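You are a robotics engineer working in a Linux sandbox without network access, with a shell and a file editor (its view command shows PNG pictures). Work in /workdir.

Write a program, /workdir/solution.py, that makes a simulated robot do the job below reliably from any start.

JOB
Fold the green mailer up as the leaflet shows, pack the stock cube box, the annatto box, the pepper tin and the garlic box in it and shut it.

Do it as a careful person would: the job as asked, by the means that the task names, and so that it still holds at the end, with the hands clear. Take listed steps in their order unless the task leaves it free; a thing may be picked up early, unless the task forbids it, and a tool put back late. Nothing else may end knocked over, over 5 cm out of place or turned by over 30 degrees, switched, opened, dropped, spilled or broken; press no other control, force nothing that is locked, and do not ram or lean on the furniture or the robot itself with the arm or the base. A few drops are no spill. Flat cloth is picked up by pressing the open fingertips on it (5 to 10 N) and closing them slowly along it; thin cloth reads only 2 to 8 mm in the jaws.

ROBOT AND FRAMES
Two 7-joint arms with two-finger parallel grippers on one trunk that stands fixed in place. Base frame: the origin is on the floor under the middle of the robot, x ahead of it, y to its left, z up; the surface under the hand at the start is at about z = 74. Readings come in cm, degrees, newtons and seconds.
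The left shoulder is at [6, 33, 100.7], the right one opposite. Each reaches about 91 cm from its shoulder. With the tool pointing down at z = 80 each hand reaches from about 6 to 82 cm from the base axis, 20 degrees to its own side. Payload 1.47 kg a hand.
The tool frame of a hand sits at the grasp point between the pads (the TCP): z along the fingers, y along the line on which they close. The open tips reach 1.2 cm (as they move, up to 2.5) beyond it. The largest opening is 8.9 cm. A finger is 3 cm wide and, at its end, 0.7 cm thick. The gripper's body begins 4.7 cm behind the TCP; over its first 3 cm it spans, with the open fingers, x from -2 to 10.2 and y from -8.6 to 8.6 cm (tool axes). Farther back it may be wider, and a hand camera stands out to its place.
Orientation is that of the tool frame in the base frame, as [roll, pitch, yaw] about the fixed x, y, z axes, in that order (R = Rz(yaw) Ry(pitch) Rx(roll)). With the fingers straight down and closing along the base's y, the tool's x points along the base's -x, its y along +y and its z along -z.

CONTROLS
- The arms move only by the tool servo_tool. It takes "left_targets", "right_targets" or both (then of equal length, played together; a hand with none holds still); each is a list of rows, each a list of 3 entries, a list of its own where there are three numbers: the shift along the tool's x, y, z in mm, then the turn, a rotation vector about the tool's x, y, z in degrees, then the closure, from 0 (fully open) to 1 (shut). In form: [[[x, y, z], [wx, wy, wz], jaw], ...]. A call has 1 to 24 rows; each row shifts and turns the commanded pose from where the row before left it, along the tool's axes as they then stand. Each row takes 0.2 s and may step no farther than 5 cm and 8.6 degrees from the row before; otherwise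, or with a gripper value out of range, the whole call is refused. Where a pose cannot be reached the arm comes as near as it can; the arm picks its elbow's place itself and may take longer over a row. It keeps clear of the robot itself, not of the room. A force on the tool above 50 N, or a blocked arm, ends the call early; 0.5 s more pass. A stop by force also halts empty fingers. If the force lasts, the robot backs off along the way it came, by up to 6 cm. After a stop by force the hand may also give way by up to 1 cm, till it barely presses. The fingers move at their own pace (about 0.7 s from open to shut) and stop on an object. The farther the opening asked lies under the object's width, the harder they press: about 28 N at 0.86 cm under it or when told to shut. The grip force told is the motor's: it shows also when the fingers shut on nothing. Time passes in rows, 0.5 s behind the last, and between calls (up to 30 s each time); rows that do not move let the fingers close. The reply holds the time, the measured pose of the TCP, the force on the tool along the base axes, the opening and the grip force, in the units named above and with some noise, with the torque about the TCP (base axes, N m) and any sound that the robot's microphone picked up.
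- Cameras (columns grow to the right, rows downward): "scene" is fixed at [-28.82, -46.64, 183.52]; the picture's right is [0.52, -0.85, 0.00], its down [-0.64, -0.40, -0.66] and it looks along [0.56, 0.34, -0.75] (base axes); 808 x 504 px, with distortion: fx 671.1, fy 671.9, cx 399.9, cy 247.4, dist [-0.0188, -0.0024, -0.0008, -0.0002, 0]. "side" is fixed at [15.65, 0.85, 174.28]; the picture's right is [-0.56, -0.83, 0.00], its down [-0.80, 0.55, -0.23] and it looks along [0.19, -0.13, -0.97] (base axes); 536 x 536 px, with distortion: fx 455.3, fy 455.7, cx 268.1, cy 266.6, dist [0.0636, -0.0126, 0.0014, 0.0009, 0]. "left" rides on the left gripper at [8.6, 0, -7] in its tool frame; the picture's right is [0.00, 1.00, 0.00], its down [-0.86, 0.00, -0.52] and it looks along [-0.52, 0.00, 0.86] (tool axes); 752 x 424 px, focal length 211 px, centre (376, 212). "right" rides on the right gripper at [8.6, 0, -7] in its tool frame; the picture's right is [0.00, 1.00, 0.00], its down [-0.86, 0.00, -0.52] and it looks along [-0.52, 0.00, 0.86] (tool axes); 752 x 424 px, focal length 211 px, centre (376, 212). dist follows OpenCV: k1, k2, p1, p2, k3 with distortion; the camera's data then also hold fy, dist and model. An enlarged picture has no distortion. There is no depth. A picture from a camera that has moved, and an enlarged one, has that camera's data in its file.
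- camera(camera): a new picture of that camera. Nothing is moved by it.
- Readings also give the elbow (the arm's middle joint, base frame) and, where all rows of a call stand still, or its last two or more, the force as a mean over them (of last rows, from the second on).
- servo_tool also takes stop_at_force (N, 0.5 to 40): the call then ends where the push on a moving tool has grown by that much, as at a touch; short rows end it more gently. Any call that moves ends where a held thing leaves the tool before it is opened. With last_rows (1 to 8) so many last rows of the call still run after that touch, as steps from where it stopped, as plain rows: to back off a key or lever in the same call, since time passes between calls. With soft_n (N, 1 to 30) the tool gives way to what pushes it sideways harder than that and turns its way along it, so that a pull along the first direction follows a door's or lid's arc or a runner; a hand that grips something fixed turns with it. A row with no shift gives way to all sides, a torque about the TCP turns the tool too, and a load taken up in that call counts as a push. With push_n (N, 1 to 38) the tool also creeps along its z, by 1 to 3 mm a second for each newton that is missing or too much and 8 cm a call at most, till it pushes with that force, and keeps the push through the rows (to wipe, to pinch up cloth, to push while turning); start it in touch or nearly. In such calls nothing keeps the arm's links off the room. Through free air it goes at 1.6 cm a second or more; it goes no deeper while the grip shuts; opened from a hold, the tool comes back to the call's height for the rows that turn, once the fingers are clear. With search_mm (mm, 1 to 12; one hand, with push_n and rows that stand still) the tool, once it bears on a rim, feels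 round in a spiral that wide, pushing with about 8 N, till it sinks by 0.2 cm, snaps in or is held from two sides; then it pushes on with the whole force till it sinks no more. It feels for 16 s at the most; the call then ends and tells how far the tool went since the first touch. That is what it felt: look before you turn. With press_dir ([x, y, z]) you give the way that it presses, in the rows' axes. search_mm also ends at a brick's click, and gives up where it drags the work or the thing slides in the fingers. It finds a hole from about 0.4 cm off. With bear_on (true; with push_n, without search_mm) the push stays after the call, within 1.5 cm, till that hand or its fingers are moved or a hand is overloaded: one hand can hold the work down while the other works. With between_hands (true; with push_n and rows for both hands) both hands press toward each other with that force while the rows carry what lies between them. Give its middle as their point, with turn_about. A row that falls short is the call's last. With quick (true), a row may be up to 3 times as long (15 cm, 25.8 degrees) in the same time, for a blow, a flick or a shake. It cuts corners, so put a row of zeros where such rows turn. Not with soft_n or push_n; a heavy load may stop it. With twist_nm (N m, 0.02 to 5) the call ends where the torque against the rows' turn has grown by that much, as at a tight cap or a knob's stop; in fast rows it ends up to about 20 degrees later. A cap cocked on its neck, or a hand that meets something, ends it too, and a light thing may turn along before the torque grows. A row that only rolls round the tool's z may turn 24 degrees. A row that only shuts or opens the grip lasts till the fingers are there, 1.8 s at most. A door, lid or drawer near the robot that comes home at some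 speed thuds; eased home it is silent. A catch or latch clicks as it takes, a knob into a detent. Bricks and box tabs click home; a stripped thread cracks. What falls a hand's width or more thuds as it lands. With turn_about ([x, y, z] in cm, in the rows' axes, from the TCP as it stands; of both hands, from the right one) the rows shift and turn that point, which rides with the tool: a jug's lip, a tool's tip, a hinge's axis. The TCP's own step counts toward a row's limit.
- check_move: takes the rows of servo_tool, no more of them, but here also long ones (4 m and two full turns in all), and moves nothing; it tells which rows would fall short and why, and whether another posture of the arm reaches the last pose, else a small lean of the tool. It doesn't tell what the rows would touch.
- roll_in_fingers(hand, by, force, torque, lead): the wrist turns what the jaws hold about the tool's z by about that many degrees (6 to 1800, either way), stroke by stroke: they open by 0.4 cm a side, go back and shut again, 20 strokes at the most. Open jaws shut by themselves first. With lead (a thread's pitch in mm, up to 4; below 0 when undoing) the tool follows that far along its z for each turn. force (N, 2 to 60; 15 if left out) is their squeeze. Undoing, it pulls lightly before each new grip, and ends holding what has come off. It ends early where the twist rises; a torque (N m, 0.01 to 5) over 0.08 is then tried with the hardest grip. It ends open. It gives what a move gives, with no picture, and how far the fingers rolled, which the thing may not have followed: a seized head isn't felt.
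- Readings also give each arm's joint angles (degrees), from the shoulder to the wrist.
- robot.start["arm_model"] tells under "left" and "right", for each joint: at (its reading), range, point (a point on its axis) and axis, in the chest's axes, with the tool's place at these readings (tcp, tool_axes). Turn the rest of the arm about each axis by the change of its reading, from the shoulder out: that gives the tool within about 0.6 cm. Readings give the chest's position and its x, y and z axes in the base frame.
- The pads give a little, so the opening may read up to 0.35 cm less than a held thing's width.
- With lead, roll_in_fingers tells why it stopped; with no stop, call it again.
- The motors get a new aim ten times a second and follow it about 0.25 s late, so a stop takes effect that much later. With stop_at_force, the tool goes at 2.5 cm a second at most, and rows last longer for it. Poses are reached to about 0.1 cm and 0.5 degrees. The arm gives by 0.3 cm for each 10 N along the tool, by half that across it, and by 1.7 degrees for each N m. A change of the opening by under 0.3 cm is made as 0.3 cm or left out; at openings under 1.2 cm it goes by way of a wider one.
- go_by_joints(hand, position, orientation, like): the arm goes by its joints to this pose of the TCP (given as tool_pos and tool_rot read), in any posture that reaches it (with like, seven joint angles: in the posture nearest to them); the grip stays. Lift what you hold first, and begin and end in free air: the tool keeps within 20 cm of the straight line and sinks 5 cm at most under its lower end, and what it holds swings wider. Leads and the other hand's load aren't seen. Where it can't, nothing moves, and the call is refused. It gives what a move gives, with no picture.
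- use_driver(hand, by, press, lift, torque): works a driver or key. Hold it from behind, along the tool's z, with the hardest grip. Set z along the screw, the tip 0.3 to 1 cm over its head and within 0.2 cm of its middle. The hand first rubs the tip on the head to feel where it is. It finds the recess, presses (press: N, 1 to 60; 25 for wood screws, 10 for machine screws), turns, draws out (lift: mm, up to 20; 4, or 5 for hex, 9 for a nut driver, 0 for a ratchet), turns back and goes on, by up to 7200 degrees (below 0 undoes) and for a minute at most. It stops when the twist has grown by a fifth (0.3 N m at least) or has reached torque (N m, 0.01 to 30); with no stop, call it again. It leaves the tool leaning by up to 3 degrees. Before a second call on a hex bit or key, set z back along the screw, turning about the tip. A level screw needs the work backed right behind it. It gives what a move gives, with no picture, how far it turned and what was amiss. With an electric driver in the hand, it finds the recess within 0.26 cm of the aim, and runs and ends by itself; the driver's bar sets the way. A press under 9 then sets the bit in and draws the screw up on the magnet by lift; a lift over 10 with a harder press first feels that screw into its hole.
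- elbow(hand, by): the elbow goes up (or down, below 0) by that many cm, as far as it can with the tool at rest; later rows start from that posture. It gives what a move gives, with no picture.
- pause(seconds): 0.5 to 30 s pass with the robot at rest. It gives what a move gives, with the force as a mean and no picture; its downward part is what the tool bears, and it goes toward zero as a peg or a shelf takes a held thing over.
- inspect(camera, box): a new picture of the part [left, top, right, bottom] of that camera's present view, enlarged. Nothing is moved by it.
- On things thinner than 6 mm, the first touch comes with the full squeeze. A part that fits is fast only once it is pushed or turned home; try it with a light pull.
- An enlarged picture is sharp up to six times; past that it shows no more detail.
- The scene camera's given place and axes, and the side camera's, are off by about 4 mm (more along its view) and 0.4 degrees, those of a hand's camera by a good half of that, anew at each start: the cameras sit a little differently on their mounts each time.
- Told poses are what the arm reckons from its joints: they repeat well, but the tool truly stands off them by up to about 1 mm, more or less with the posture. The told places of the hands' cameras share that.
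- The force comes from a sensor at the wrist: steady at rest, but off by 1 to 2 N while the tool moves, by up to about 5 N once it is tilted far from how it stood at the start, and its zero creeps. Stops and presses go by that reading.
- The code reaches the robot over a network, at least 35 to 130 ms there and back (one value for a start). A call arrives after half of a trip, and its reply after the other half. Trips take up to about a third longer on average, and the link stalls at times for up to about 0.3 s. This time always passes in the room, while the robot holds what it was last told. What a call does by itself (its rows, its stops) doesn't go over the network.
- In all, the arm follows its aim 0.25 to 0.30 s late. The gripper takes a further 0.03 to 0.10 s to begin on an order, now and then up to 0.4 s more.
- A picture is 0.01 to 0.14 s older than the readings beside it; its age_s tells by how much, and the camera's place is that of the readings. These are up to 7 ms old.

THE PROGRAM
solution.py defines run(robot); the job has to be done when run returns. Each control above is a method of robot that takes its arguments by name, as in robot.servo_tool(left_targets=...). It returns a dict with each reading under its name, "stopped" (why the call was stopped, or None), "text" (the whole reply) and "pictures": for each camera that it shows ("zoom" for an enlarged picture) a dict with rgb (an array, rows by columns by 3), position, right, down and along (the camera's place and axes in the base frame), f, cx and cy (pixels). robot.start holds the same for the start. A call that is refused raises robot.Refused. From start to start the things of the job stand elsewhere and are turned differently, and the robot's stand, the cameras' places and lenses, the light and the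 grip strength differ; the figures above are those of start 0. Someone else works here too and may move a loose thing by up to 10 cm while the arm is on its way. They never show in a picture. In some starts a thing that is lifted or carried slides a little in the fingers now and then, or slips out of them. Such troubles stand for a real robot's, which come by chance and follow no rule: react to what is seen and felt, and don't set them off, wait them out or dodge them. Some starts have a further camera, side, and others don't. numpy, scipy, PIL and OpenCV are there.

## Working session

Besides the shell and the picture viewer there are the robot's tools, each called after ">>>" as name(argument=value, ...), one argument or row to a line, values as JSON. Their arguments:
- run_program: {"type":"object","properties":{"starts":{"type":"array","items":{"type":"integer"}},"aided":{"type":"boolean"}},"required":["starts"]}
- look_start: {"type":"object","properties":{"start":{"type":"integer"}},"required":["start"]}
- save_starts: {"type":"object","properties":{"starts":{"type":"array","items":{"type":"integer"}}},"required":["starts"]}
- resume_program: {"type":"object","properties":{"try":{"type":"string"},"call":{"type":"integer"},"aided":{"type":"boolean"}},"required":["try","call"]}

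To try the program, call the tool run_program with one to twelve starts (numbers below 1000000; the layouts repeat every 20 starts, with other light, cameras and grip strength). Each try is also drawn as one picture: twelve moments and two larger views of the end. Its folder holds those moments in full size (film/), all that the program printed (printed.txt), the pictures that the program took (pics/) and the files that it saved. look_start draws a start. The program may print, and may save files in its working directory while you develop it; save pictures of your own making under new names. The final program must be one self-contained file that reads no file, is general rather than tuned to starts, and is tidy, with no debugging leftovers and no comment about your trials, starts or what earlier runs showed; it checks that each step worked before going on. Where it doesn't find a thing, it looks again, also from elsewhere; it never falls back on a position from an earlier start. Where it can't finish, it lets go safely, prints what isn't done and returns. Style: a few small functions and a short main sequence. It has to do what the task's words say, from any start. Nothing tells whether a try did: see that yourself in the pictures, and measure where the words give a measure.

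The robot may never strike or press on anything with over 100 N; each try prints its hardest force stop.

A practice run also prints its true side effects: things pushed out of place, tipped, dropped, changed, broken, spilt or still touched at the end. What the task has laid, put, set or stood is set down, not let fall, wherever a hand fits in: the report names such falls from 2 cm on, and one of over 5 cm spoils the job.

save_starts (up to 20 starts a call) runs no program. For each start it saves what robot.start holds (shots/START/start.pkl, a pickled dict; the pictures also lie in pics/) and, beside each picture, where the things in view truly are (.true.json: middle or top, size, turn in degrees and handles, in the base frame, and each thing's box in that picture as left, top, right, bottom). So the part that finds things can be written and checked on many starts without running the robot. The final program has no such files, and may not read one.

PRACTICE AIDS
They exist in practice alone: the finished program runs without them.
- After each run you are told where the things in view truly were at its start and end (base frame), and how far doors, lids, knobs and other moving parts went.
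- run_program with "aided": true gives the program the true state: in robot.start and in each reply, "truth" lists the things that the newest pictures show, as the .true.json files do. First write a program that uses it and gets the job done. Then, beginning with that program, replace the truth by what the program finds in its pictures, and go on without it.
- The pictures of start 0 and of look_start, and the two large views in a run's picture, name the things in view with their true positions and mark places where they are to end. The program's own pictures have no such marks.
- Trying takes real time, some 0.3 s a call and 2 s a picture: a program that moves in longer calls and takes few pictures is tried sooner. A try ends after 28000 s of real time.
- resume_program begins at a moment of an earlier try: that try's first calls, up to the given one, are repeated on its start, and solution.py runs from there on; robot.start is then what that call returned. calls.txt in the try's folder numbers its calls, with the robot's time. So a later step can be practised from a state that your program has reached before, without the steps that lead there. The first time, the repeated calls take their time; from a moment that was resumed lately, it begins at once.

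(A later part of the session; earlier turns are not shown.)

```bash
cd /workdir && cat my/p3_fold.py
```

```text
BALL = np.array([0, 0, 2.07])  # the middle of the shut fingertips, in the tool's frame


def bulge(axes, way):
    """How far the shut fingertips stand out from their middle in a direction."""
    x, y, z = np.abs(axes.T @ way)
    return max(1.15 * x + 0.68 * y + 0.4 * np.hypot(x, z), 0.8 * x + 1.3 * y - 0.52 * z)


def behind_flap(box, crease, angle, length, depth, axes, gap=0):
    """The pose of shut fingers that hold a flap at an angle, reaching past its edge by a depth."""
    face = max(angle, heading([-axes[:, 2] @ crease.flat, -axes[:, 2] @ crease.fold]))
    way = crease.along(face + 90)
    middle = crease.at(angle, length, HALF) - depth * crease.along(face) - (bulge(axes, way) + gap) * way
    return box.pose(middle, axes, 0, BALL)


def press(arms, box, side, u, v, axes, width, force):
    """Holds the flat card down with the fingertips."""
    clear = 0.6
    arms.fly(side, box.pose([u, v, 2 * HALF + bulge(axes, UP) + clear], axes, width, tip(width) - 0.4 * UP))
    lean_on(arms, side, arms.aim[side][0] - clear * UP, force * UP)


def lean_on(arms, side, touch, force):
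    """Goes to where the hand touches, and on by as much as the arm gives under a force."""
    inward = turn(UP, heading(arms.shoulder[side] - touch)) @ U
    arms.go(side, (touch, None, None), (touch + force[2] * (0.026 * inward - 0.04 * UP), None, None), STAY, STAY, step=0.4)
    arms.bear(side, force, 2)


def let_go(arms, side):
    """Eases a hand's push off and lifts it."""
    place = arms.pose(side)[0]
    arms.go(side, (place, None, None), (place + 2 * UP, None, None), step=1)


def release(arms):
    """Takes both hands off the mailer, as far as they can go."""
    for side in sorted(NAME, key=lambda s: s in arms.holds):
        if arms.aim[side][0][2] < ALOFT - 1:
            eased = *arms.pose(side), 3.4 if arms.holds.get(side) in GRIPS else arms.aim[side][2]
            with suppress(Failed):
                arms.go(side, (*eased[:2], None), eased, STAY, STAY, STAY, step=1)
                arms.go(side, drawn_back(eased, 6), step=1.5)
    arms.holds = {}


def hold(arms, box, side, way):
    """Has one hand hold the mailer in the given way, unless it does already."""
    for _ in range(4):
        if arms.holds.get(side) == way:
            return
        if arms.holds:
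            release(arms)
            look(arms, box)
        seen = box.place
        arms.holds[side] = way
        way(arms, box, side)
        look(arms, box)
        if np.linalg.norm(box.place - seen) > 1:
            release(arms)
            look(arms, box)
    raise Failed("the mailer does not stay in its place")


def peel(arms, box, side, crease, length, camera, force):
    """Lifts a flap that lies flat: a pad pushes on its edge and takes it along the arc by friction."""
    top, follow, width, axes = 40, 0.4, 8.5, turn(crease.axis, -3.8) @ tool(camera)
    pad = tip(width, np.sign(axes[:, 1] @ crease.flat))
    edge = crease.at(0, length) - HALF * UP
    arms.fly(side, box.pose(edge + 0.5 * crease.flat + UP, axes, width, pad), 14 * side * box.axes[:, 1])
    arms.shift(side, -1.05 * UP, rest=2, step=0.3)
    arms.bear(side, 4 * UP)
    note(arms, box, f'down {arms.aim[side][0][2]+(arms.aim[side][1]@pad)[2]-74:.2f}')#DEV
    down, inward = arms.aim[side], -box.axes @ crease.flat
    sunk = TABLE - (down[0] + down[1] @ pad)[2]
    hop = (sunk + 0.04) * UP * (sunk > 0.27)  # the finger came down beyond the table's edge
    arms.go(side, *[moved(down, by) for by in (hop, hop + 0.7 * inward, 0.7 * inward, inward - 0.05 * UP)],
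            STAY, STAY, step=0.3)
    arms.bear(side, box.axes @ ((force + 1.5) * crease.flat + 4 * UP))
    pivot, axis = box.place + box.axes @ crease.point, box.axes @ crease.axis
    for _ in range(16):
        place, axes = arms.pose(side)
        spoke = place + axes @ pad - pivot
        angle = heading([spoke @ box.axes @ crease.flat, spoke[2] + HALF])
        out = box.axes @ crease.along(angle)
        excess = arms.excess(side, force * out) @ out
        note(arms, box, f'peel {angle:.0f} r{np.linalg.norm(spoke):.2f} ex{excess:.1f}')#DEV
        if angle > top - 3 or excess < -0.85 * force:
            break
        more = min(8, 3 + angle, top - angle)
        lag = arms.aim[side][0] - place + 0.055 * excess * out
        axes = turn(axis, follow * more) @ arms.aim[side][1]
        arms.go(side, (pivot + turn(axis, more) @ spoke - axes @ pad + lag, axes, None), STAY, STAY, step=0.4)
    if angle < top - 8:
        raise Failed("the edge slipped off the finger")
    arms.wait(5)
    arms.shift(side, 4 * box.axes @ crease.along(angle / 2), step=0.6)


def lift(arms, box, side, crease, length, camera, force):
    """Stands a flat flap up against the pad of an open finger."""
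    peel(arms, box, side, crease, length, camera, force)
    note(arms, box, 'peeled'); first = 10#DEV

    def push(angle, gap=0):
        done = np.clip((angle - 45) / 45, 0, 1)
        axes = turn(crease.axis, -12 * (1 - done)) @ tool(camera, 0, np.interp(angle, [15, 55], [0, -20]))
        width = 7 - 3 * done
        point = crease.at(angle, length - 0.2, HALF) + (1.6 + 1.2 * done) * axes[:, 2] + gap * crease.flat
        return box.pose(point, axes, width, tip(width, np.sign(axes[:, 1] @ crease.flat)))

    arms.go(side, push(25, 1.5), push(first, 0.8), step=1.5)
    sweep(arms, box, side, [push(a) for a in np.linspace(first, 88, 15)], 5, step=0.7)


def sweep(arms, box, side, arc, n, **kw):#DEV
    for k in range(0,len(arc),n): arms.go(side, *arc[k:k+n], STAY, STAY, **kw); note(arms, box, k)#DEV


FRONT = Crease([-5.4, -4.5, HALF], -U)
FLOOR = Crease([5.4, -4.5, HALF], -U)


def front_grip(box, tilt, wall=90, width=0, lean=-35):
    """The right hand's grip on the front wall, for a tilt of the floor and a slope of the wall."""
    point = FLOOR.at(tilt, 10.8) + 2.77 * FRONT.along(wall)
    return box.pose(point, turn(V, wall - 90) @ tool(90, 0, lean), width, tip())


def hold_back(arms, box, side):
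    """Holds the flat back wall down."""
    press(arms, box, side, 9.3, 0, tool(0, 22, 25), 0, 25)


def crease_walls(arms, box):
    """Swings the floor up from the back wall by the front wall, and lays it down with that wall upright."""
    hold(arms, box, LEFT, hold_back)
    box.hoped = {"back": 43, "front": 83}
    lift(arms, box, RIGHT, FLOOR, 16.57, 90, 7.5)
    arms.go(RIGHT, front_grip(box, 90, width=1.2), front_grip(box, 90), STAY, STAY)
    arms.holds[RIGHT] = take_front
    arms.wait(5)
    sweep(arms, box, RIGHT, [front_grip(box, a) for a in np.linspace(90, 45, 8)], 4, step=1)
    let_go(arms, LEFT)
    del arms.holds[LEFT]
    park(arms, LEFT, box.place)
    sweep(arms, box, RIGHT, [front_grip(box, a) for a in np.linspace(45, 0, 8)], 8, step=1)
    set_front(arms, box)


def set_front(arms, box):
    """Folds the front wall over as far as it goes, so that it springs back to about upright."""
    hold(arms, box, RIGHT, take_front)
    arc = [front_grip(box, 0, a) for a in np.linspace(90, 141, 8)]
    sweep(arms, box, RIGHT, arc, 8, step=0.6)
    arms.wait(12)
    note(arms, box, 'held')#DEV
    arms.go(RIGHT, *arc[::-1], front_grip(box, 0, 84))
    release(arms)


def hold_flap(arms, box, side):
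    """Holds the mailer down by the far end of its right side."""
    press(arms, box, side, 0, -18, turn(UP, 40) @ tool(90, 0, -15), 6, 24)


def set_back(arms, box):
    """Folds the back wall over by the lid, so that it springs back to about upright."""
    crease, axes = Crease([5.4, -3, HALF], U), tool(-90, 0, 20)
    hold(arms, box, RIGHT, hold_flap)
    box.hoped = {"back": 87, ("back ear", LEFT): -11, ("back ear", RIGHT): -11}
    first = box.state["back"] - 2
    arc = [behind_flap(box, crease, a, 21.35, 2.5, axes) for a in np.linspace(first, 130, 16)]
    arms.fly(LEFT, behind_flap(box, crease, first, 21.35, 2.5, axes, 1))
    arc += [behind_flap(box, crease, a, r, 0, axes) for a, r in ((138, 16.5), (144, 14), (145, 11), (142, 7), (140, 4.8))]
    sweep(arms, box, LEFT, arc[:16], 16, step=1.5)
    sweep(arms, box, LEFT, arc[16:], 4, step=1)
    arms.bear(LEFT, box.axes @ [6, 0, 14])
    note(arms, box, 'borne')#DEV
    arms.wait(12)
    note(arms, box, 'held')#DEV
    arms.go(LEFT, *arc[:3:-1], step=2)
    release(arms)


def hold_side(arms, box, side):
    """Holds the mailer down astride the crease of a side that lies flat."""
    press(arms, box, side, -1.5, 11 * side, tool(180), 6.5, 22)


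def poke_ear(box, side, wall, angle, gap=0):
    """The pose that holds an ear at an angle. The back ear is hooked by one finger, to keep clear of the wing."""
    back = wall == "back"
    axes, shift = folded(box.state)[wall]
    crease = Crease(axes @ [8.6 if back else -7.2, 9 * side, HALF] + shift, side * V, axes @ UP)
    lean = (np.interp(angle, [20, 70], [-9, -15]), np.interp(angle, [60, 120], [23, 12])) if back else (0, 12)
    axes, width = tool(90, lean[0], lean[1] * side), SPAN * back
    behind = HALF + bulge(axes, crease.along(angle + 90)) - 0.35 * back + gap
    middle = crease.at(angle, np.interp(angle, [10, 70, 150], [4.7, 4.2, 4.2]), behind)
    return box.pose(middle, axes, width, tip(width, 1) + [0, 0.35 * back, -0.4])


def fold_ear(arms, box, side, wall):
    """Pushes the ear of the front or back wall round, so that it springs back to about square."""
    hold(arms, box, -side, hold_side if side == RIGHT else take_ears)
    box.hoped = {(f"{wall} ear", side): 91}
    first = box.state[f"{wall} ear", side]
    arc = [poke_ear(box, side, wall, a) for a in np.linspace(first, 158, 16)]
    start = poke_ear(box, side, wall, first, 0.5)
    arms.fly(side, moved(start, 3 * side * box.axes[:, 1]))
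    arms.go(side, start, step=2)
    sweep(arms, box, side, arc, 8, step=1)
    arms.wait(8)
    arms.go(side, *arc[:9:-1], moved(arc[10], 4 * UP))


def take_front(arms, box, side, lean=-35):
    """Takes the standing front wall in the hand."""
    grip = front_grip(box, 0, box.state["front"], 4, lean)
    arms.fly(side, drawn_back(grip, 5))
    arms.go(side, grip, (None, None, 1.5), (None, None, 0), STAY, STAY, step=1)


def take_front_from_above(arms, box, side):
    take_front(arms, box, side, -10)


def nudge(arms, box, wall):
    """Pushes a wall that leans out upright."""
    hold(arms, box, RIGHT, hold_flap)
    box.hoped = {wall: 87}
    way, length = (U, 21.35) if wall == "back" else (-U, 5.77)
    crease, axes = Crease(5.4 * way + [0, 3, HALF], way), tool(-90, 0, 10)
    start = behind_flap(box, crease, box.state[wall], length, 2, axes, 1.2)
    arms.fly(LEFT, start)
    sweep(arms, box, LEFT, [behind_flap(box, crease, 98, length, 2, axes)], 3, step=1)
    arms.wait(4)
    sweep(arms, box, LEFT, [start], 2, step=0.7)


def take_ears(arms, box, side):
    """Takes both ears of a side in the hand."""
    arms.fly(side, box.pose([0, 9 * side, 1], tool(180, -6), 3))
    arms.go(side, (None, None, 1.3), (None, None, 0), STAY, STAY)


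def tilted(box, pose, side, angle):
    """A pose turned about the crease opposite a side, so that this side rises."""
    pivot, spin = box.place + box.axes @ [0, -9.33 * side, 0], turn(box.axes[:, 0], angle * side)
    return pivot + spin @ (pose[0] - pivot), spin @ pose[1], pose[2]


def astride(box, side, v, h, width, lean=0):
    """The pose of a hand astride a side wall, by the place of its inner fingertip."""
    return box.pose([-1.2, v * side, h], tool(180, 0, lean * side), width, tip(width, -side))


def roll_side(arms, box, side):
    """Raises a side wall, and rolls its inner half over the ears."""
    crease = Crease([-1.2, 9.33 * side, HALF], side * V)

    def push(angle, gap=0):
        twist, lean = np.interp(angle, [40, 80], [90, 0]), np.interp(angle, [30, 60], [15, 4])
        return behind_flap(box, crease, angle, 12.2, 2.6, tool(180 + twist * side, 0, lean * side), gap)

    hold(arms, box, -side, take_ears if side == LEFT else take_side)
    level, arms.clicks = arms.aim[-side], 0
    arms.go(-side, tilted(box, level, side, 9.5), step=0.5)
    arms.fly(side, moved(push(24), 2.3 * side * box.axes[:, 1]))
    arms.go(side, push(24, 0.5), step=1)
    note(arms, box, 'behind')#DEV
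    arms.go(-side, level, STAY, step=0.25)
    note(arms, box, 'down')#DEV
    sweep(arms, box, side, [push(a) for a in range(25, 90, 5)], 14, step=1)
    roll = [astride(box, side, *figures) for figures in (
        (10.6, 10.2, 3), (8.25, 10.7, 5), (6, 10.4, 6), (4.6, 8.5, 6.3), (4.1, 6.4, 6.3), (4.45, 4.5, 5.3),
        (5.5, 2.85, 4.2, -3), (6.7, 1.9, 3.1, -5))]
    sweep(arms, box, side, roll, 8, step=0.5)
    if side == LEFT:
        arms.go(RIGHT, (None, None, 1.3), *[STAY] * 5, (None, None, 0), *[STAY] * 3)  # lets the ears sink
        note(arms, box, 'regrip')#DEV
    for _ in range(4):
        squeeze_side(arms, box, side)
        press_side(arms, box, side)
        if arms.clicks:
            return box.settle({(panel, side): 90 for panel in ("outer", "top", "inner", "front ear", "back ear")})
    raise Stuck(f"the tabs of the {NAME[side]} wall do not click home")


def squeeze_side(arms, box, side):
    """Squeezes a rolled side wall flat, so that its tabs come over their slots."""
    if not arms.go(side, astride(box, side, 7, 1.7, 2.7, -5), step=0.5, stop_at_force=12):
        raise Stuck(f"the {NAME[side]} wall has sprung open")
    for h in (1.7, 1.3, 1):
        arms.go(side, astride(box, side, 7, h, 2.7, -5), astride(box, side, 8.4, h + 0.1, 1.3, -4),
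                astride(box, side, 8.97, h + 0.1, 0), STAY, STAY, STAY, step=0.3)
        print('  w',arms.read(side, "gripper_width")); note(arms, box, 'shut')#DEV
        if arms.read(side, "gripper_width") < 1.2:
            break
    arms.shift(side, -0.5 * UP, step=0.3)
    arms.wait(10)
    note(arms, box, 'dragged')#DEV
    arms.go(side, astride(box, side, 7.7, 2, 2.6), STAY, STAY)
    note(arms, box, 'open')#DEV


def press_side(arms, box, side):
    """Presses on top of a rolled side wall, to click its tabs home."""
    clear = astride(box, side, 7.2, 7, 3)
    above, home = (box.pose([-0.3, 8.75 * side, h], tool(180, -6)) for h in (7, 5.3))
    arms.go(side, clear, step=2)
    arms.go(side, above, STAY, home, STAY, STAY, STAY, above, clear, step=0.6)


def take_side(arms, box, side):
    """Takes a rolled side wall in the hand, clear of the wing above it."""
    u, lean = (-2.6, -20) if box.state["wing", side] > 20 else (-1.2, 0)
    arms.fly(side, box.pose([u, 8.97 * side, 2.5], tool(180, lean), 3.4))
    arms.go(side, (None, None, 1.8), (None, None, 0), STAY, STAY)


def poke_wing(box, side, angle, gap=0):
    """The pose that holds a wing at an angle; the lid gives a little under the push."""
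    lid = box.state["lid"] + np.interp(angle, [0, 30, 90, 150], [0, 11, 2, -12])
    axes, shift = folded({**box.state, "lid": lid})["lid"]
    crease = Crease(axes @ [17.2, 8.21 * side, HALF] + shift, side * V, axes @ UP)
    axes = tool(90, np.interp(angle, [50, 120], [0, -14]), 18 * side)
    middle = crease.at(angle, np.interp(angle, [10, 70], [4.5, 3.9]), HALF + bulge(axes, crease.along(angle + 90)) + gap)
    return box.pose(middle, axes, 0, BALL)


def fold_wing(arms, box, side):
    hold(arms, box, -side, take_side)
    box.hoped = {("wing", side): 95}
    first = box.state["wing", side]
    arc = [poke_wing(box, side, a) for a in np.linspace(first, 160, 16)]
    arms.fly(side, poke_wing(box, side, first, 1))
    sweep(arms, box, side, arc, 8, step=1)
    arms.wait(8)
    arms.go(side, *arc[:8:-1], drawn_back(arc[9], 4))


LID = Crease([5.4, 0, 5.96], UP, -U)


def push_lid(box, angle, gap=0):
    axes = tool(90, np.interp(angle, [30, 60], [-33, -8]))
    return behind_flap(box, LID, angle, 15.5, np.interp(angle, [0, 80], [1, 6]), axes, gap)


def lower_lid(arms, box):
    box.hoped = {"lid": 49}
    arms.fly(RIGHT, push_lid(box, box.state["lid"], 1))
    sweep(arms, box, RIGHT, [push_lid(box, a) for a in np.linspace(box.state["lid"], 84, 12)], 6, step=0.7)
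    arms.wait(8)
    arms.go(RIGHT, push_lid(box, 60), push_lid(box, 45, 2), step=1.5)


def hold_hinge(arms, box, side):
    """Holds the box down with the left fingertips on the hinge of the lid."""
    touch = box.pose([5.5, 1.5, 6.08], tool(0, 33), 6.5, tip(6.5) - 0.2 * U)
    arms.fly(side, moved(touch, UP))
    lean_on(arms, side, touch[0], box.axes @ [5, 0, 16])
    note(arms, box, 'backed')#DEV


def tuck_crease(lid):
    return Crease(LID.at(lid, 10.45), LID.along(lid), LID.along(lid + 90))


def crease_tuck(arms, box):
    """Bends the tuck down over the front wall, then folds it under by its edge while the lid rises."""
    def flank(point):
        return box.pose(point - 1.5 * V, tool(180, 5, -6), 0, tip() - [1.55, 0, 0])

    def by_edge(*angles):
        return [flank(tuck_crease(lid).at(tuck, 5.09) + [0.15, 0, -1.2]) for lid, tuck in angles]

    hold(arms, box, LEFT, hold_hinge)
    box.hoped = {"lid": 57, "tuck": 58}
    arc = [flank(LID.at(a, 15.5) + [2, 0, HALF]) for a in np.linspace(box.state["lid"], 88, 6)]
    arms.fly(RIGHT, moved(arc[0], box.axes @ [-3, -6, 2]), -6 * box.axes[:, 1])
    arms.go(RIGHT, moved(arc[0], 2 * UP))
    arms.go(RIGHT, *arc, flank([-8.55, 0, 5.5]), step=0.5)
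    for u in (-8.55, -8.8, -9.05):
        arms.go(RIGHT, flank([u, 0, 1.9]), STAY, STAY, step=0.5)
        note(arms, box, u)#DEV
        if arms.excess(RIGHT, 0)[2] < 4:  # the fingertips are past the edge
            break
    sweep(arms, box, RIGHT, by_edge((76, 60), (68, 75), (60, 94)), 3, step=0.5)
    arms.wait(8)
    sweep(arms, box, RIGHT, by_edge((58, 75), (57, 58), (57, 42)), 3, step=0.5)
    arms.go(RIGHT, flank([-9.5, 0, 10]), flank([-10.5, 0, 12]), flank([-10.5, -10, 14]), step=1.5)


def tuck_in(arms, box):
    """Leads the tuck in behind the front wall with a fingertip, and presses the lid down."""
    def on_tuck(lid, tuck, radius=4, gap=0):
        return box.pose(tuck_crease(lid).at(tuck, radius, HALF + 0.4 + gap), tool(180, -10), 0, BALL - [1.15, 0, 0])

    hold(arms, box, LEFT, hold_hinge)
    box.hoped = {"lid": 89, "tuck": 91}
    lid, tuck = box.state["lid"], box.state["tuck"]
    arms.fly(RIGHT, moved(on_tuck(lid, tuck, 4.2, 4), -10 * box.axes[:, 1]))
    arms.go(RIGHT, on_tuck(lid, tuck, 4.2, 2))
    sweep(arms, box, RIGHT, [on_tuck(*f) for f in (
        (lid, tuck, 4.2), (61, 68, 3.6), (58, 84, 3), (56, 96, 2.7), (57, 112, 2.9, -0.15), (68, 106, 3.3, -0.15), (68, 105, 3.6, 1.5))], 1, step=0.4)
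    sweep(arms, box, RIGHT, [box.pose([u, 0, h], tool(180, -5)) for u, h in ((-8, 12), (-3.3, 11), (-3.8, 8), (-4, 5.95))], 4, step=0.5)
    arms.wait(12)
    note(arms, box, 'held')#DEV
    release(arms)


GRIPS = take_front, take_front_from_above, take_ears, take_side
```

```bash
cd /workdir && cat my/p4_pack.py my/p5_main.py my/p9_dev.py
```

```text
class Item:
    """A thing to find by its size and by the ranges of its redness and yellowness."""

    def __init__(self, name, size, *tints):
        self.name, self.size, self.tints = name, size, np.array(tints)
        self.place = self.heading = None

    def outline(self):
        return rim(np.array([(1, 1, 0), (1, -1, 0), (-1, -1, 0), (-1, 1, 0)]) * self.size / 2, self.size[0] / 8)

    def locate(self, box, views, near, span):
        """Looks for it round about a place. True if one of the pictures shows it."""
        flat, out = self.outline()
        inside, outside = (np.concatenate([flat + by * out + (self.size[2] + 0.3) * UP for by in rings])
                           for rings in ((-0.1, -0.3, -0.8), (0.2, 0.5, 0.9)))
        best = least = 0.42
        for view in views:
            colour = np.mean([((view.tint > low) & (view.tint < high)).all(2) for low, high in self.tints], 0)
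            colour = cv2.morphologyEx(np.float32(colour * view.lit), cv2.MORPH_CLOSE, np.ones((3, 3), np.uint8))
            state = {**box.state, "x": near[0], "y": near[1]}
            for grid in ((span, 90, 1), (1.2, 20, 0.15)):
                score, state = search(state, [(view, colour)], inside, outside, *grid)
            if score > best:
                best, self.place, self.heading = score, np.array([state["x"], state["y"], TABLE]), state["heading"]
        spot_note(self,best)#DEV
        return best > least


def find_items(arms, box):
    """Finds the board to the right of the mailer, and the things on it."""
    board = Item("seasoning board", (30, 12, 1), [(0.08, 0.15), (0.25, 0.45)])
    items = [Item("stock cube box", (6.6, 3.4, 1.7), [(-0.05, 0.5), (0.35, 3)]),
             Item("annatto box", (5.8, 3.6, 1.7), [(0.3, -0.2), (3, 0.24)]),
             Item("pepper tin", (5.4, 3.6, 1.6), [(-3, -3), (-0.04, -0.07)]),
             Item("garlic box", (6.2, 3.4, 1.6), [(-0.06, 0.035), (0.08, 0.17)], [(-0.06, -0.05), (0.08, 0.17)])]
    views = []
    for beside in ([10, -10, 0], [6, -24, 0], [20, -16, 0], [0, -4, 0]):
        park(arms, RIGHT, box.place + beside)
        views.append(snap(arms, "right"))
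        if len(views) > 1 and board.locate(box, views, box.place + [10, -33, 0], 20) and all(
                item.locate(box, views, board.place, 15) for item in items):
            return board, items
    raise Failed("the things to pack were not found")


def best_spot(arms, box, things, width, depth):
    """The place and heading at which both arms work best on a mailer of this half width, clear of the things."""
    x, y, angle = (grid.ravel() for grid in np.meshgrid(
        box.home[0] + np.arange(depth + 1), box.home[1] + np.arange(-16, 15), np.arange(-12, 33, 3)))
    fence = np.concatenate([t.outline()[0] @ turn(UP, t.heading).T + t.place for t in things]) @ [1, 1j, 0]

    def points(part, *local):
        now = [box.state[key] + part * (goal - box.state[key]) for key, goal in zip(PLACE, (x, y, angle))]
        return (now[0] + 1j * now[1])[:, None] + np.exp(1j * np.radians(now[2]))[:, None] * np.array(local)

    def room(part):
        flank = points(part, *(u - 1j * v for u in (-6, 0, 6) for v in (width, width - 6)))
        return np.abs(flank[:, :, None] - fence).min((1, 2))

    def short(by):
        return np.maximum(by, 0) ** 2

    cost = 0.02 * np.abs(points(1, 0) - points(0, 0))[:, 0] ** 2 + 10 * short(6 - room(1))
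    cost += 10 * sum(short(np.minimum(room(0), 3) - room(part)) for part in (0.25, 0.5, 0.75))
    facing = 0
    for side in NAME:
        shoulder = complex(*arms.shoulder[side][:2])
        reach = np.abs(points(1, -7 + 20j * side, -1 + 30j * side, -10 + 13j * side, -3 + 0j) - shoulder)
        cost += (short(25 - reach) * (width > 15) + short(reach - 65)).sum(1)
        facing += np.angle(points(1, 0)[:, 0] - shoulder, deg=True) / 2
    k = np.argmin(cost + 0.03 * (angle - facing) ** 2)
    return np.array([x[k], y[k], TABLE]), angle[k]


def shift_mailer(arms, box, things, way, width, depth):
    """Slides the mailer over the table to where the arms work best."""
    for _ in range(3):
        place, angle = best_spot(arms, box, things, width, depth)
        print('SPOT',box.place[:2],round(box.state['heading']),'->',place[:2],angle,*[((arms.shoulder[s]-place)@turn(UP,angle))[:2].round() for s in NAME])#DEV
        if np.linalg.norm(place - box.place) < 2.5 and abs(angle - box.state["heading"]) < 5:
            return
        hold(arms, box, RIGHT, way)
        grip, spins = arms.aim[RIGHT], [(t, turn(UP, t * (angle - box.state["heading"]))) for t in np.linspace(0, 1, 9)]
        arms.go(RIGHT, *[(box.place + t * (place - box.place) + spin @ (grip[0] - box.place), spin @ grip[1], None)
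                         for t, spin in spins], step=1)
        box.state.update(x=place[0], y=place[1], heading=angle)
        release(arms)
        look(arms, box)


def over(place, camera, h, width):
    """The hand's pose over a place on the table, leaning as it must to keep clear of the lid."""
    axes = turn(UP, camera) @ tool(0, 14)
    return place + h * UP - axes @ tip(3.5), axes, width


def beside_box(box, camera, h, width):
    return over(box.place - 24 * box.axes[:, 1], camera, h, width)


def grip_heading(arms, box, item):
    """Of the two ways to take a thing, the one that suits the wrist and keeps the camera off the leaflet."""
    bearing = heading(item.place - arms.shoulder[RIGHT])

    def cost(camera):
        way = turn(UP, camera) @ U
        reach = np.linalg.norm((item.place + 6 * way - arms.shoulder[RIGHT])[:2])
        leaflet = np.linalg.norm((item.place + 13 * way - box.home - 33 * U) / [1, 2.5, 1])
        return (max(24 - reach, reach - 64, 0) + max(abs(camera - bearing) - 165, 0) / 5 + 2 * max(14 - leaflet, 0)
                - camera / 360)

    return min((bearing + wrap(item.heading + flip - bearing - 22) + 22 for flip in (0, 180)), key=cost)


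def hover(arms, box, item, camera):
    """Looks at a thing from just above it, and from beside that if glare hides it. True if it is where it was."""
    seen, near_box = item.place, beside_box(box, np.clip(camera, -120, 190), 14, SPAN)
    arms.fly(RIGHT, near_box)
    arms.go(RIGHT, over(seen, camera, 14, SPAN), step=3)
    for pose in (over(seen, camera, 7, SPAN), arms.handy(RIGHT, over(seen - 7 * box.axes[:, 1], camera, 10, SPAN))):
        arms.go(RIGHT, pose, STAY, STAY, step=3)
        if found := item.locate(box, [snap(arms, "right")], seen, 11):
            break
    if found and np.linalg.norm(item.place - seen) < 2 and abs(wrap(item.heading - camera, 180)) < 15:
        return True
    arms.go(RIGHT, over(seen, camera, 14, SPAN), near_box)
    if not found:
        seek(arms, box, item)
    return False


def seek(arms, box, item):
    """Looks from farther off, and from several sides, for a thing that is not where it was."""
    for aside in ([0, 19, 0], [-9, 12, 0], [6, 24, 0]):
        park(arms, RIGHT, item.place + aside)
        if item.locate(box, [snap(arms, "right")], item.place, 14):
            return
    raise Failed(f"the {item.name} was not found")


def pick(arms, box, item, camera):
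    """Takes a thing across its width, and brings it low over the table to the side of the mailer."""
    camera, width = camera + wrap(item.heading - camera, 180), item.size[1] + 1.6
    arms.go(RIGHT, over(item.place, camera, 7, width), over(item.place, camera, 4.5, width), STAY, STAY, step=1.5)
    if not arms.go(RIGHT, over(item.place, camera, 0.5, width), step=0.3, stop_at_force=4):
        arms.shift(RIGHT, 0.3 * UP)
    arms.go(RIGHT, (None, None, 0), STAY, STAY)
    print('   grip',arms.read(RIGHT,'gripper_width'),'%.1f'%(arms.aim[RIGHT][0][2]-76.4))#DEV
    arms.holds[RIGHT], arms.load = pick, item
    carry(arms, over(item.place, camera, 4.2, 0), step=1)
    for angle in np.linspace(np.clip(camera, -120, 190), box.state["heading"] + 180, 3):
        carry(arms, beside_box(box, angle, 4.2, 0))


def carry(arms, *path, step=2.5, **options):
    arms.go(RIGHT, *path, step=step, **options)
    if arms.read(RIGHT, "gripper_width") < 1:
        raise Failed(f"the {arms.load.name} is not in the hand")


def set_down(arms):
    """Lowers the hand until its load touches, and opens it."""
    item, width = arms.load, arms.read(RIGHT, "gripper_width")
    tips = arms.aim[RIGHT][0] + arms.aim[RIGHT][1] @ tip()
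    item.place, arms.load, arms.holds = np.array([*tips[:2], TABLE]), None, {}
    item.heading = heading(arms.aim[RIGHT][1][:, 0])
    if width > 1:
        arms.shift(RIGHT, (TABLE + 0.3 - tips[2]) * UP, step=0.3, stop_at_force=3.5)
        print('set %.1f'%(arms.aim[RIGHT][0][2]-76.4))#DEV
        arms.go(RIGHT, (None, None, width + 1.2), STAY, STAY, STAY)


def put_in(arms, box, board, item, v):
    """Carries a thing into the mailer, passing in front of the wing."""
    shift_mailer(arms, box, [board, item], take_side, 13, 3)
    camera = grip_heading(arms, box, item)
    if not hover(arms, box, item, camera):
        raise Failed(f"the {item.name} is not where it was")
    try:
        pick(arms, box, item, camera)
        look(arms, box)
        path = [box.pose(point, tool(180, -14)) for point in (
            (-3.8, -15, 4.2), (-3.8, -13.5, 8), (-3.8, v, 8), (0.2, v, 8), (0.2, v, 5))]
        carry(arms, STAY)
        carry(arms, *path)
    finally:
        if arms.load:
            set_down(arms)
    arms.go(RIGHT, *[(place, None, None) for place, _, _ in path[3:1:-1]], step=1.5)


def attempt(arms, box, step, *details):
    """Does a step and looks at what came of it."""
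    print('STEP',arms.robot.n,step.__name__,*[getattr(d,'name',d) for d in details if isinstance(d,(Item,int,str))][-2:])#DEV
    try:
        step(arms, box, *details)
        return look(arms, box)
    except Failed as why:
        print("Trying again:", why)
        release(arms)
        return look(arms, box)


def until(arms, box, least, step, *details):
    """Does a step, again if need be, until the pictures show the panels at least at the given angles."""
    tries = 0
    while any(box.state[panel] < angle for panel, angle in least.items()):
        if (tries := tries + 1) > 4:
            raise Stuck(f"the step '{step.__name__.replace('_', ' ')}' did not work")
        attempt(arms, box, step, *details)


def fold_walls(arms, box, board, items):
    until(arms, box, {"front": 60, "back": 25}, crease_walls)
    until(arms, box, {"front": 78}, set_front)
    until(arms, box, {"back": 80}, set_back)


def fold_ears(arms, box, board, items):
    attempt(arms, box, shift_mailer, [board], take_front_from_above, 22, 11)
    for wall in ("front", "back"):
        until(arms, box, {(f"{wall} ear", RIGHT): 80}, fold_ear, RIGHT, wall)
    until(arms, box, {"back": 84}, nudge, "back")
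    until(arms, box, {"front": 80}, nudge, "front")
    for wall in ("front", "back"):
        until(arms, box, {(f"{wall} ear", LEFT): 80}, fold_ear, LEFT, wall)


def fold_sides(arms, box, board, items):
    for side in (LEFT, RIGHT):
        until(arms, box, {("inner", side): 90}, roll_side, side)
    box.settle({"front": 90, "back": 90})
    for side in (RIGHT, LEFT):
        until(arms, box, {("wing", side): 87}, fold_wing, side)
    release(arms)
    look(arms, box)


def pack(arms, box, board, items):
    """Puts each thing in, again if need be, until the pictures show it in the mailer."""
    for item, v in zip(items, (3, -3, -3, 3)):
        if np.linalg.norm(item.place-box.place)<7: continue#DEV
        if not any(item.locate(box, attempt(arms, box, put_in, board, item, v), box.place, 6) for _ in range(6)):
            raise Stuck(f"the {item.name} is not in the mailer")


def shut_lid(arms, box, board, items):
    until(arms, box, {"lid": 40}, lower_lid)
    until(arms, box, {"tuck": 42}, crease_tuck)
    until(arms, box, {"lid": 84}, tuck_in)


def main(arms, box):
    find_mailer(arms, box)
    board, items = find_items(arms, box)
    stages = [fold_walls, fold_ears, fold_sides, pack, shut_lid]
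    if RESUME: stages=stages[3 if box.state['wing',LEFT]>80 and not arms.holds.get(RIGHT)==take_side else 2 if box.state['back ear',LEFT]>80 else 1 if box.state['front ear',RIGHT]>50 else 0:]#DEV
    for stage in stages:
        stage(arms, box, board, items)


import builtins, pickle
np.set_printoptions(precision=1, suppress=True, linewidth=200)
def print(*a):
    with open('log.txt','a') as f: builtins.print(*a,file=f)
def truth(r):
    T={t['name'].replace('green mailer ',''):t for t in r.get('truth',[])}; m=T.get('green mailer')
    for wall,e,kids in(('front wall',-1,('left front ear','right front ear')),('back wall',1,('lid','left back ear','right back ear'))):
        for k in kids:
            if m and not m['tilt'] and wall not in T and k in T and T[k]['pivot'][2]>75:
                p=turn(UP,m['yaw']+90).T@(np.array(T[k]['pivot'])-m['centre']); a=np.array(T[k]['axis'])@turn(UP,m['yaw']+90)
                T[wall]={'now':heading([p[0]*e-5.4,p[2]]) if k=='lid' else heading(np.sign(a[2])*a[[0,2]]*[e,1])}
    return T
KEY={'front wall':'front','back wall':'back','lid':'lid','tuck flap':'tuck'}
for s_ in NAME: KEY.update({f'{NAME[s_]} {a}':(b,s_) for a,b in{'front ear':'front ear','back ear':'back ear','outer wall':'outer','wall top':'top','inner wall':'inner','lid wing':'wing'}.items()})
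def abbr(k): return k if isinstance(k,str) else NAME[k[1]][0].upper()+''.join(w[0] for w in k[0].split())
def true_state(r):
    T=truth(r); s={KEY[n]:t['now'] for n,t in T.items() if 'now' in t}
    if 'green mailer' in T: m=T['green mailer']; s.update(x=m['centre'][0],y=m['centre'][1],heading=wrap(m['yaw']+90))
    return s
def note(arms,box,tag):
    T=truth(arms.reply); m=T.get('green mailer'); o=[' ',tag]
    now={abbr(KEY[n]):t['now'] for n,t in T.items() if 'now' in t}; old=note.__dict__
    o+=[f'{k}={a:.0f}' for k,a in now.items() if abs(a-old.get(k,0))>1.5]; old.update({k:a for k,a in now.items() if abs(a-old.get(k,0))>1.5})
    o+=[f'F{NAME[s][0]}{(box.axes.T@arms.excess(s,0)).round().astype(int)}' for s in NAME if np.linalg.norm(arms.excess(s,0))>1.9]
    if m and (np.abs(m['centre']-box.place).max()>.25 or m['tilt']): o+=['M',box.axes.T@(m['centre']-box.place),'%.0f'%wrap(m['yaw']+90-heading(box.axes[:,0])),m['tilt'] or '']
    print(*o)
class Spy:
    def __init__(s,r): s.r=r; s.start=r.start; s.n=0; s.Refused=r.Refused; s.true={}; s.things={}; s.take(r.start)
    def take(s,r):
        new=true_state(r)
        if 'x' in new and 'x' in s.true and np.hypot(new['x']-s.true['x'],new['y']-s.true['y'])>1.5 and s.arms.holds.get(RIGHT) not in(take_front,take_front_from_above,take_side) and s.arms.holds.get(LEFT)!=hold_back: print('  MOVED',s.n,'mailer',[s.true[k] for k in PLACE],[new[k] for k in PLACE])
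        s.true.update(new)
        for n,t in truth(r).items():
            if ('box' in n or 'tin' in n or 'board' in n):
                if n in s.things and not s.arms.load and np.linalg.norm(np.subtract(t['centre'],s.things[n]['centre'])[:2])>.8: print('  MOVED',s.n,n,s.things[n]['centre'],t['centre'])
< truncated lines 297-299 >
... __getattr__(s,k):
        def f(**kw):
            r=getattr(s.r,k)(**kw); s.n+=1; s.take(r)
            if 'time' in r:
                with open('joints.txt','a') as g: builtins.print(s.n,k[0],*[np.round(r[f'{h}_joint angles']).astype(int) for h in('left','right')],file=g)
            if r.get('stopped') and 'as was asked' not in r['stopped']: print('  STOP',s.n,r['stopped'][:75])
            for l in r.get('text','').split('\n'):
                if 'heard' in l.lower(): print('  HEARD',s.n,repr(l[:160]))
            return r
        return f
seen_measure=measure; seen_find=find_mailer; seen_snap=snap; LOOKS=[]; SHOTS=[]
def snap(arms,camera):
    v=seen_snap(arms,camera); SHOTS.append((camera,v.picture)); return v
def record(box,before,tag):
    T=SPY.true; keys=[k for k in PANELS if k in box.loose or before and k in before['hoped']]
    pickle.dump((tag,SHOTS,before,dict(T),SPY.things),open(f'look{SPY.n:04d}.pkl','wb')); SHOTS.clear()
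    if CHEAT: box.state.update({k:T[k] for k in [*PLACE,*keys] if k in T})
    print(tag,SPY.n,box.place[:2],'%.0f'%box.state['heading'],*[f'{abbr(k)}={box.state[k]:.0f}' for k in keys],*[f'!{abbr(k)}{box.state[k]-T[k]:+.1f}' for k in [*PLACE,*keys] if k in T and abs(box.state[k]-T[k])>{'x':.24,'y':.24,'heading':1.2,'back':2.5,'lid':3}.get(k,4)])
    A=SPY.arms; pickle.dump((box.__dict__,{k:v for k,v in A.__dict__.items() if k not in('robot','holds','load')},{s:w.__name__ for s,w in A.holds.items()},SPY.true,SPY.things,SPY.n),open(f'box{SPY.n:04d}.pkl','wb'))
def measure(box,views):
    before=pickle.loads(pickle.dumps(box.__dict__))
    if CHEAT: box.hoped={}
    else: seen_measure(box,views)
    record(box,before,'LOOK')
def find_mailer(arms,box):
    if RESUME: return
    seen_find(arms,box); print('mounts',*['%.2f'%v for k,v in box.state.items() if k[0] in('left','right')]); record(box,None,'FIND')
ITEMS=('stock cube box','garlic box','annatto box','pepper tin')
seen_items=find_items
def find_items(arms,box):
    if RESUME:
        its=[Item.__new__(Item) for d in box.items]
        for i,d in zip(its,box.items): i.__dict__=d
        return its[0],its[1:]
    b,its=seen_items(arms,box); box.items=[i.__dict__ for i in [b]+its]; record(box,None,'ITEMS'); return b,its
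def spot_note(it,score):
    T=SPY.things.get(it.name)
    if T and it.place is not None:
        e=(it.place-T['centre'])@turn(UP,it.heading); a=wrap(it.heading-T['yaw'],90)
        if score<.5 or it.place@V<SPY.true['y']-12 and (abs(e[:2]*[.5,1]).max()>.6 or abs(a)>6): print('  spot',it.name[:7],'%.2f'%score,e[:2],'%.0f'%a)
seen_shift=shift_mailer
def shift_mailer(arms,box,board,way,*a):
    if not (RESUME and (box.state['lid']>30 or way!=take_side and box.state['front ear',RIGHT]>50)): seen_shift(arms,box,board,way,*a)
def run(robot):
    import traceback; global SPY
    SPY=Spy(robot); box=Mailer()
    if RESUME:
        arms=Arms.__new__(Arms); box.__dict__,arms.__dict__,h,SPY.true,SPY.things,SPY.n=pickle.load(open(RESUME,'rb')); arms.robot=SPY; arms.load=None; arms.holds={s:globals()[w] for s,w in h.items()}
    else: arms=Arms(SPY)
    SPY.arms=arms
    try: main(arms,box); print('DONE')
    except Exception: print(''.join(l for l in traceback.format_exc().splitlines(True) if '^^' not in l and 'File' not in l)[-400:],[arms.read(s,'joint angles').round() for s in NAME]); note(arms,box,'fail')
CHEAT=False
RESUME=None
```

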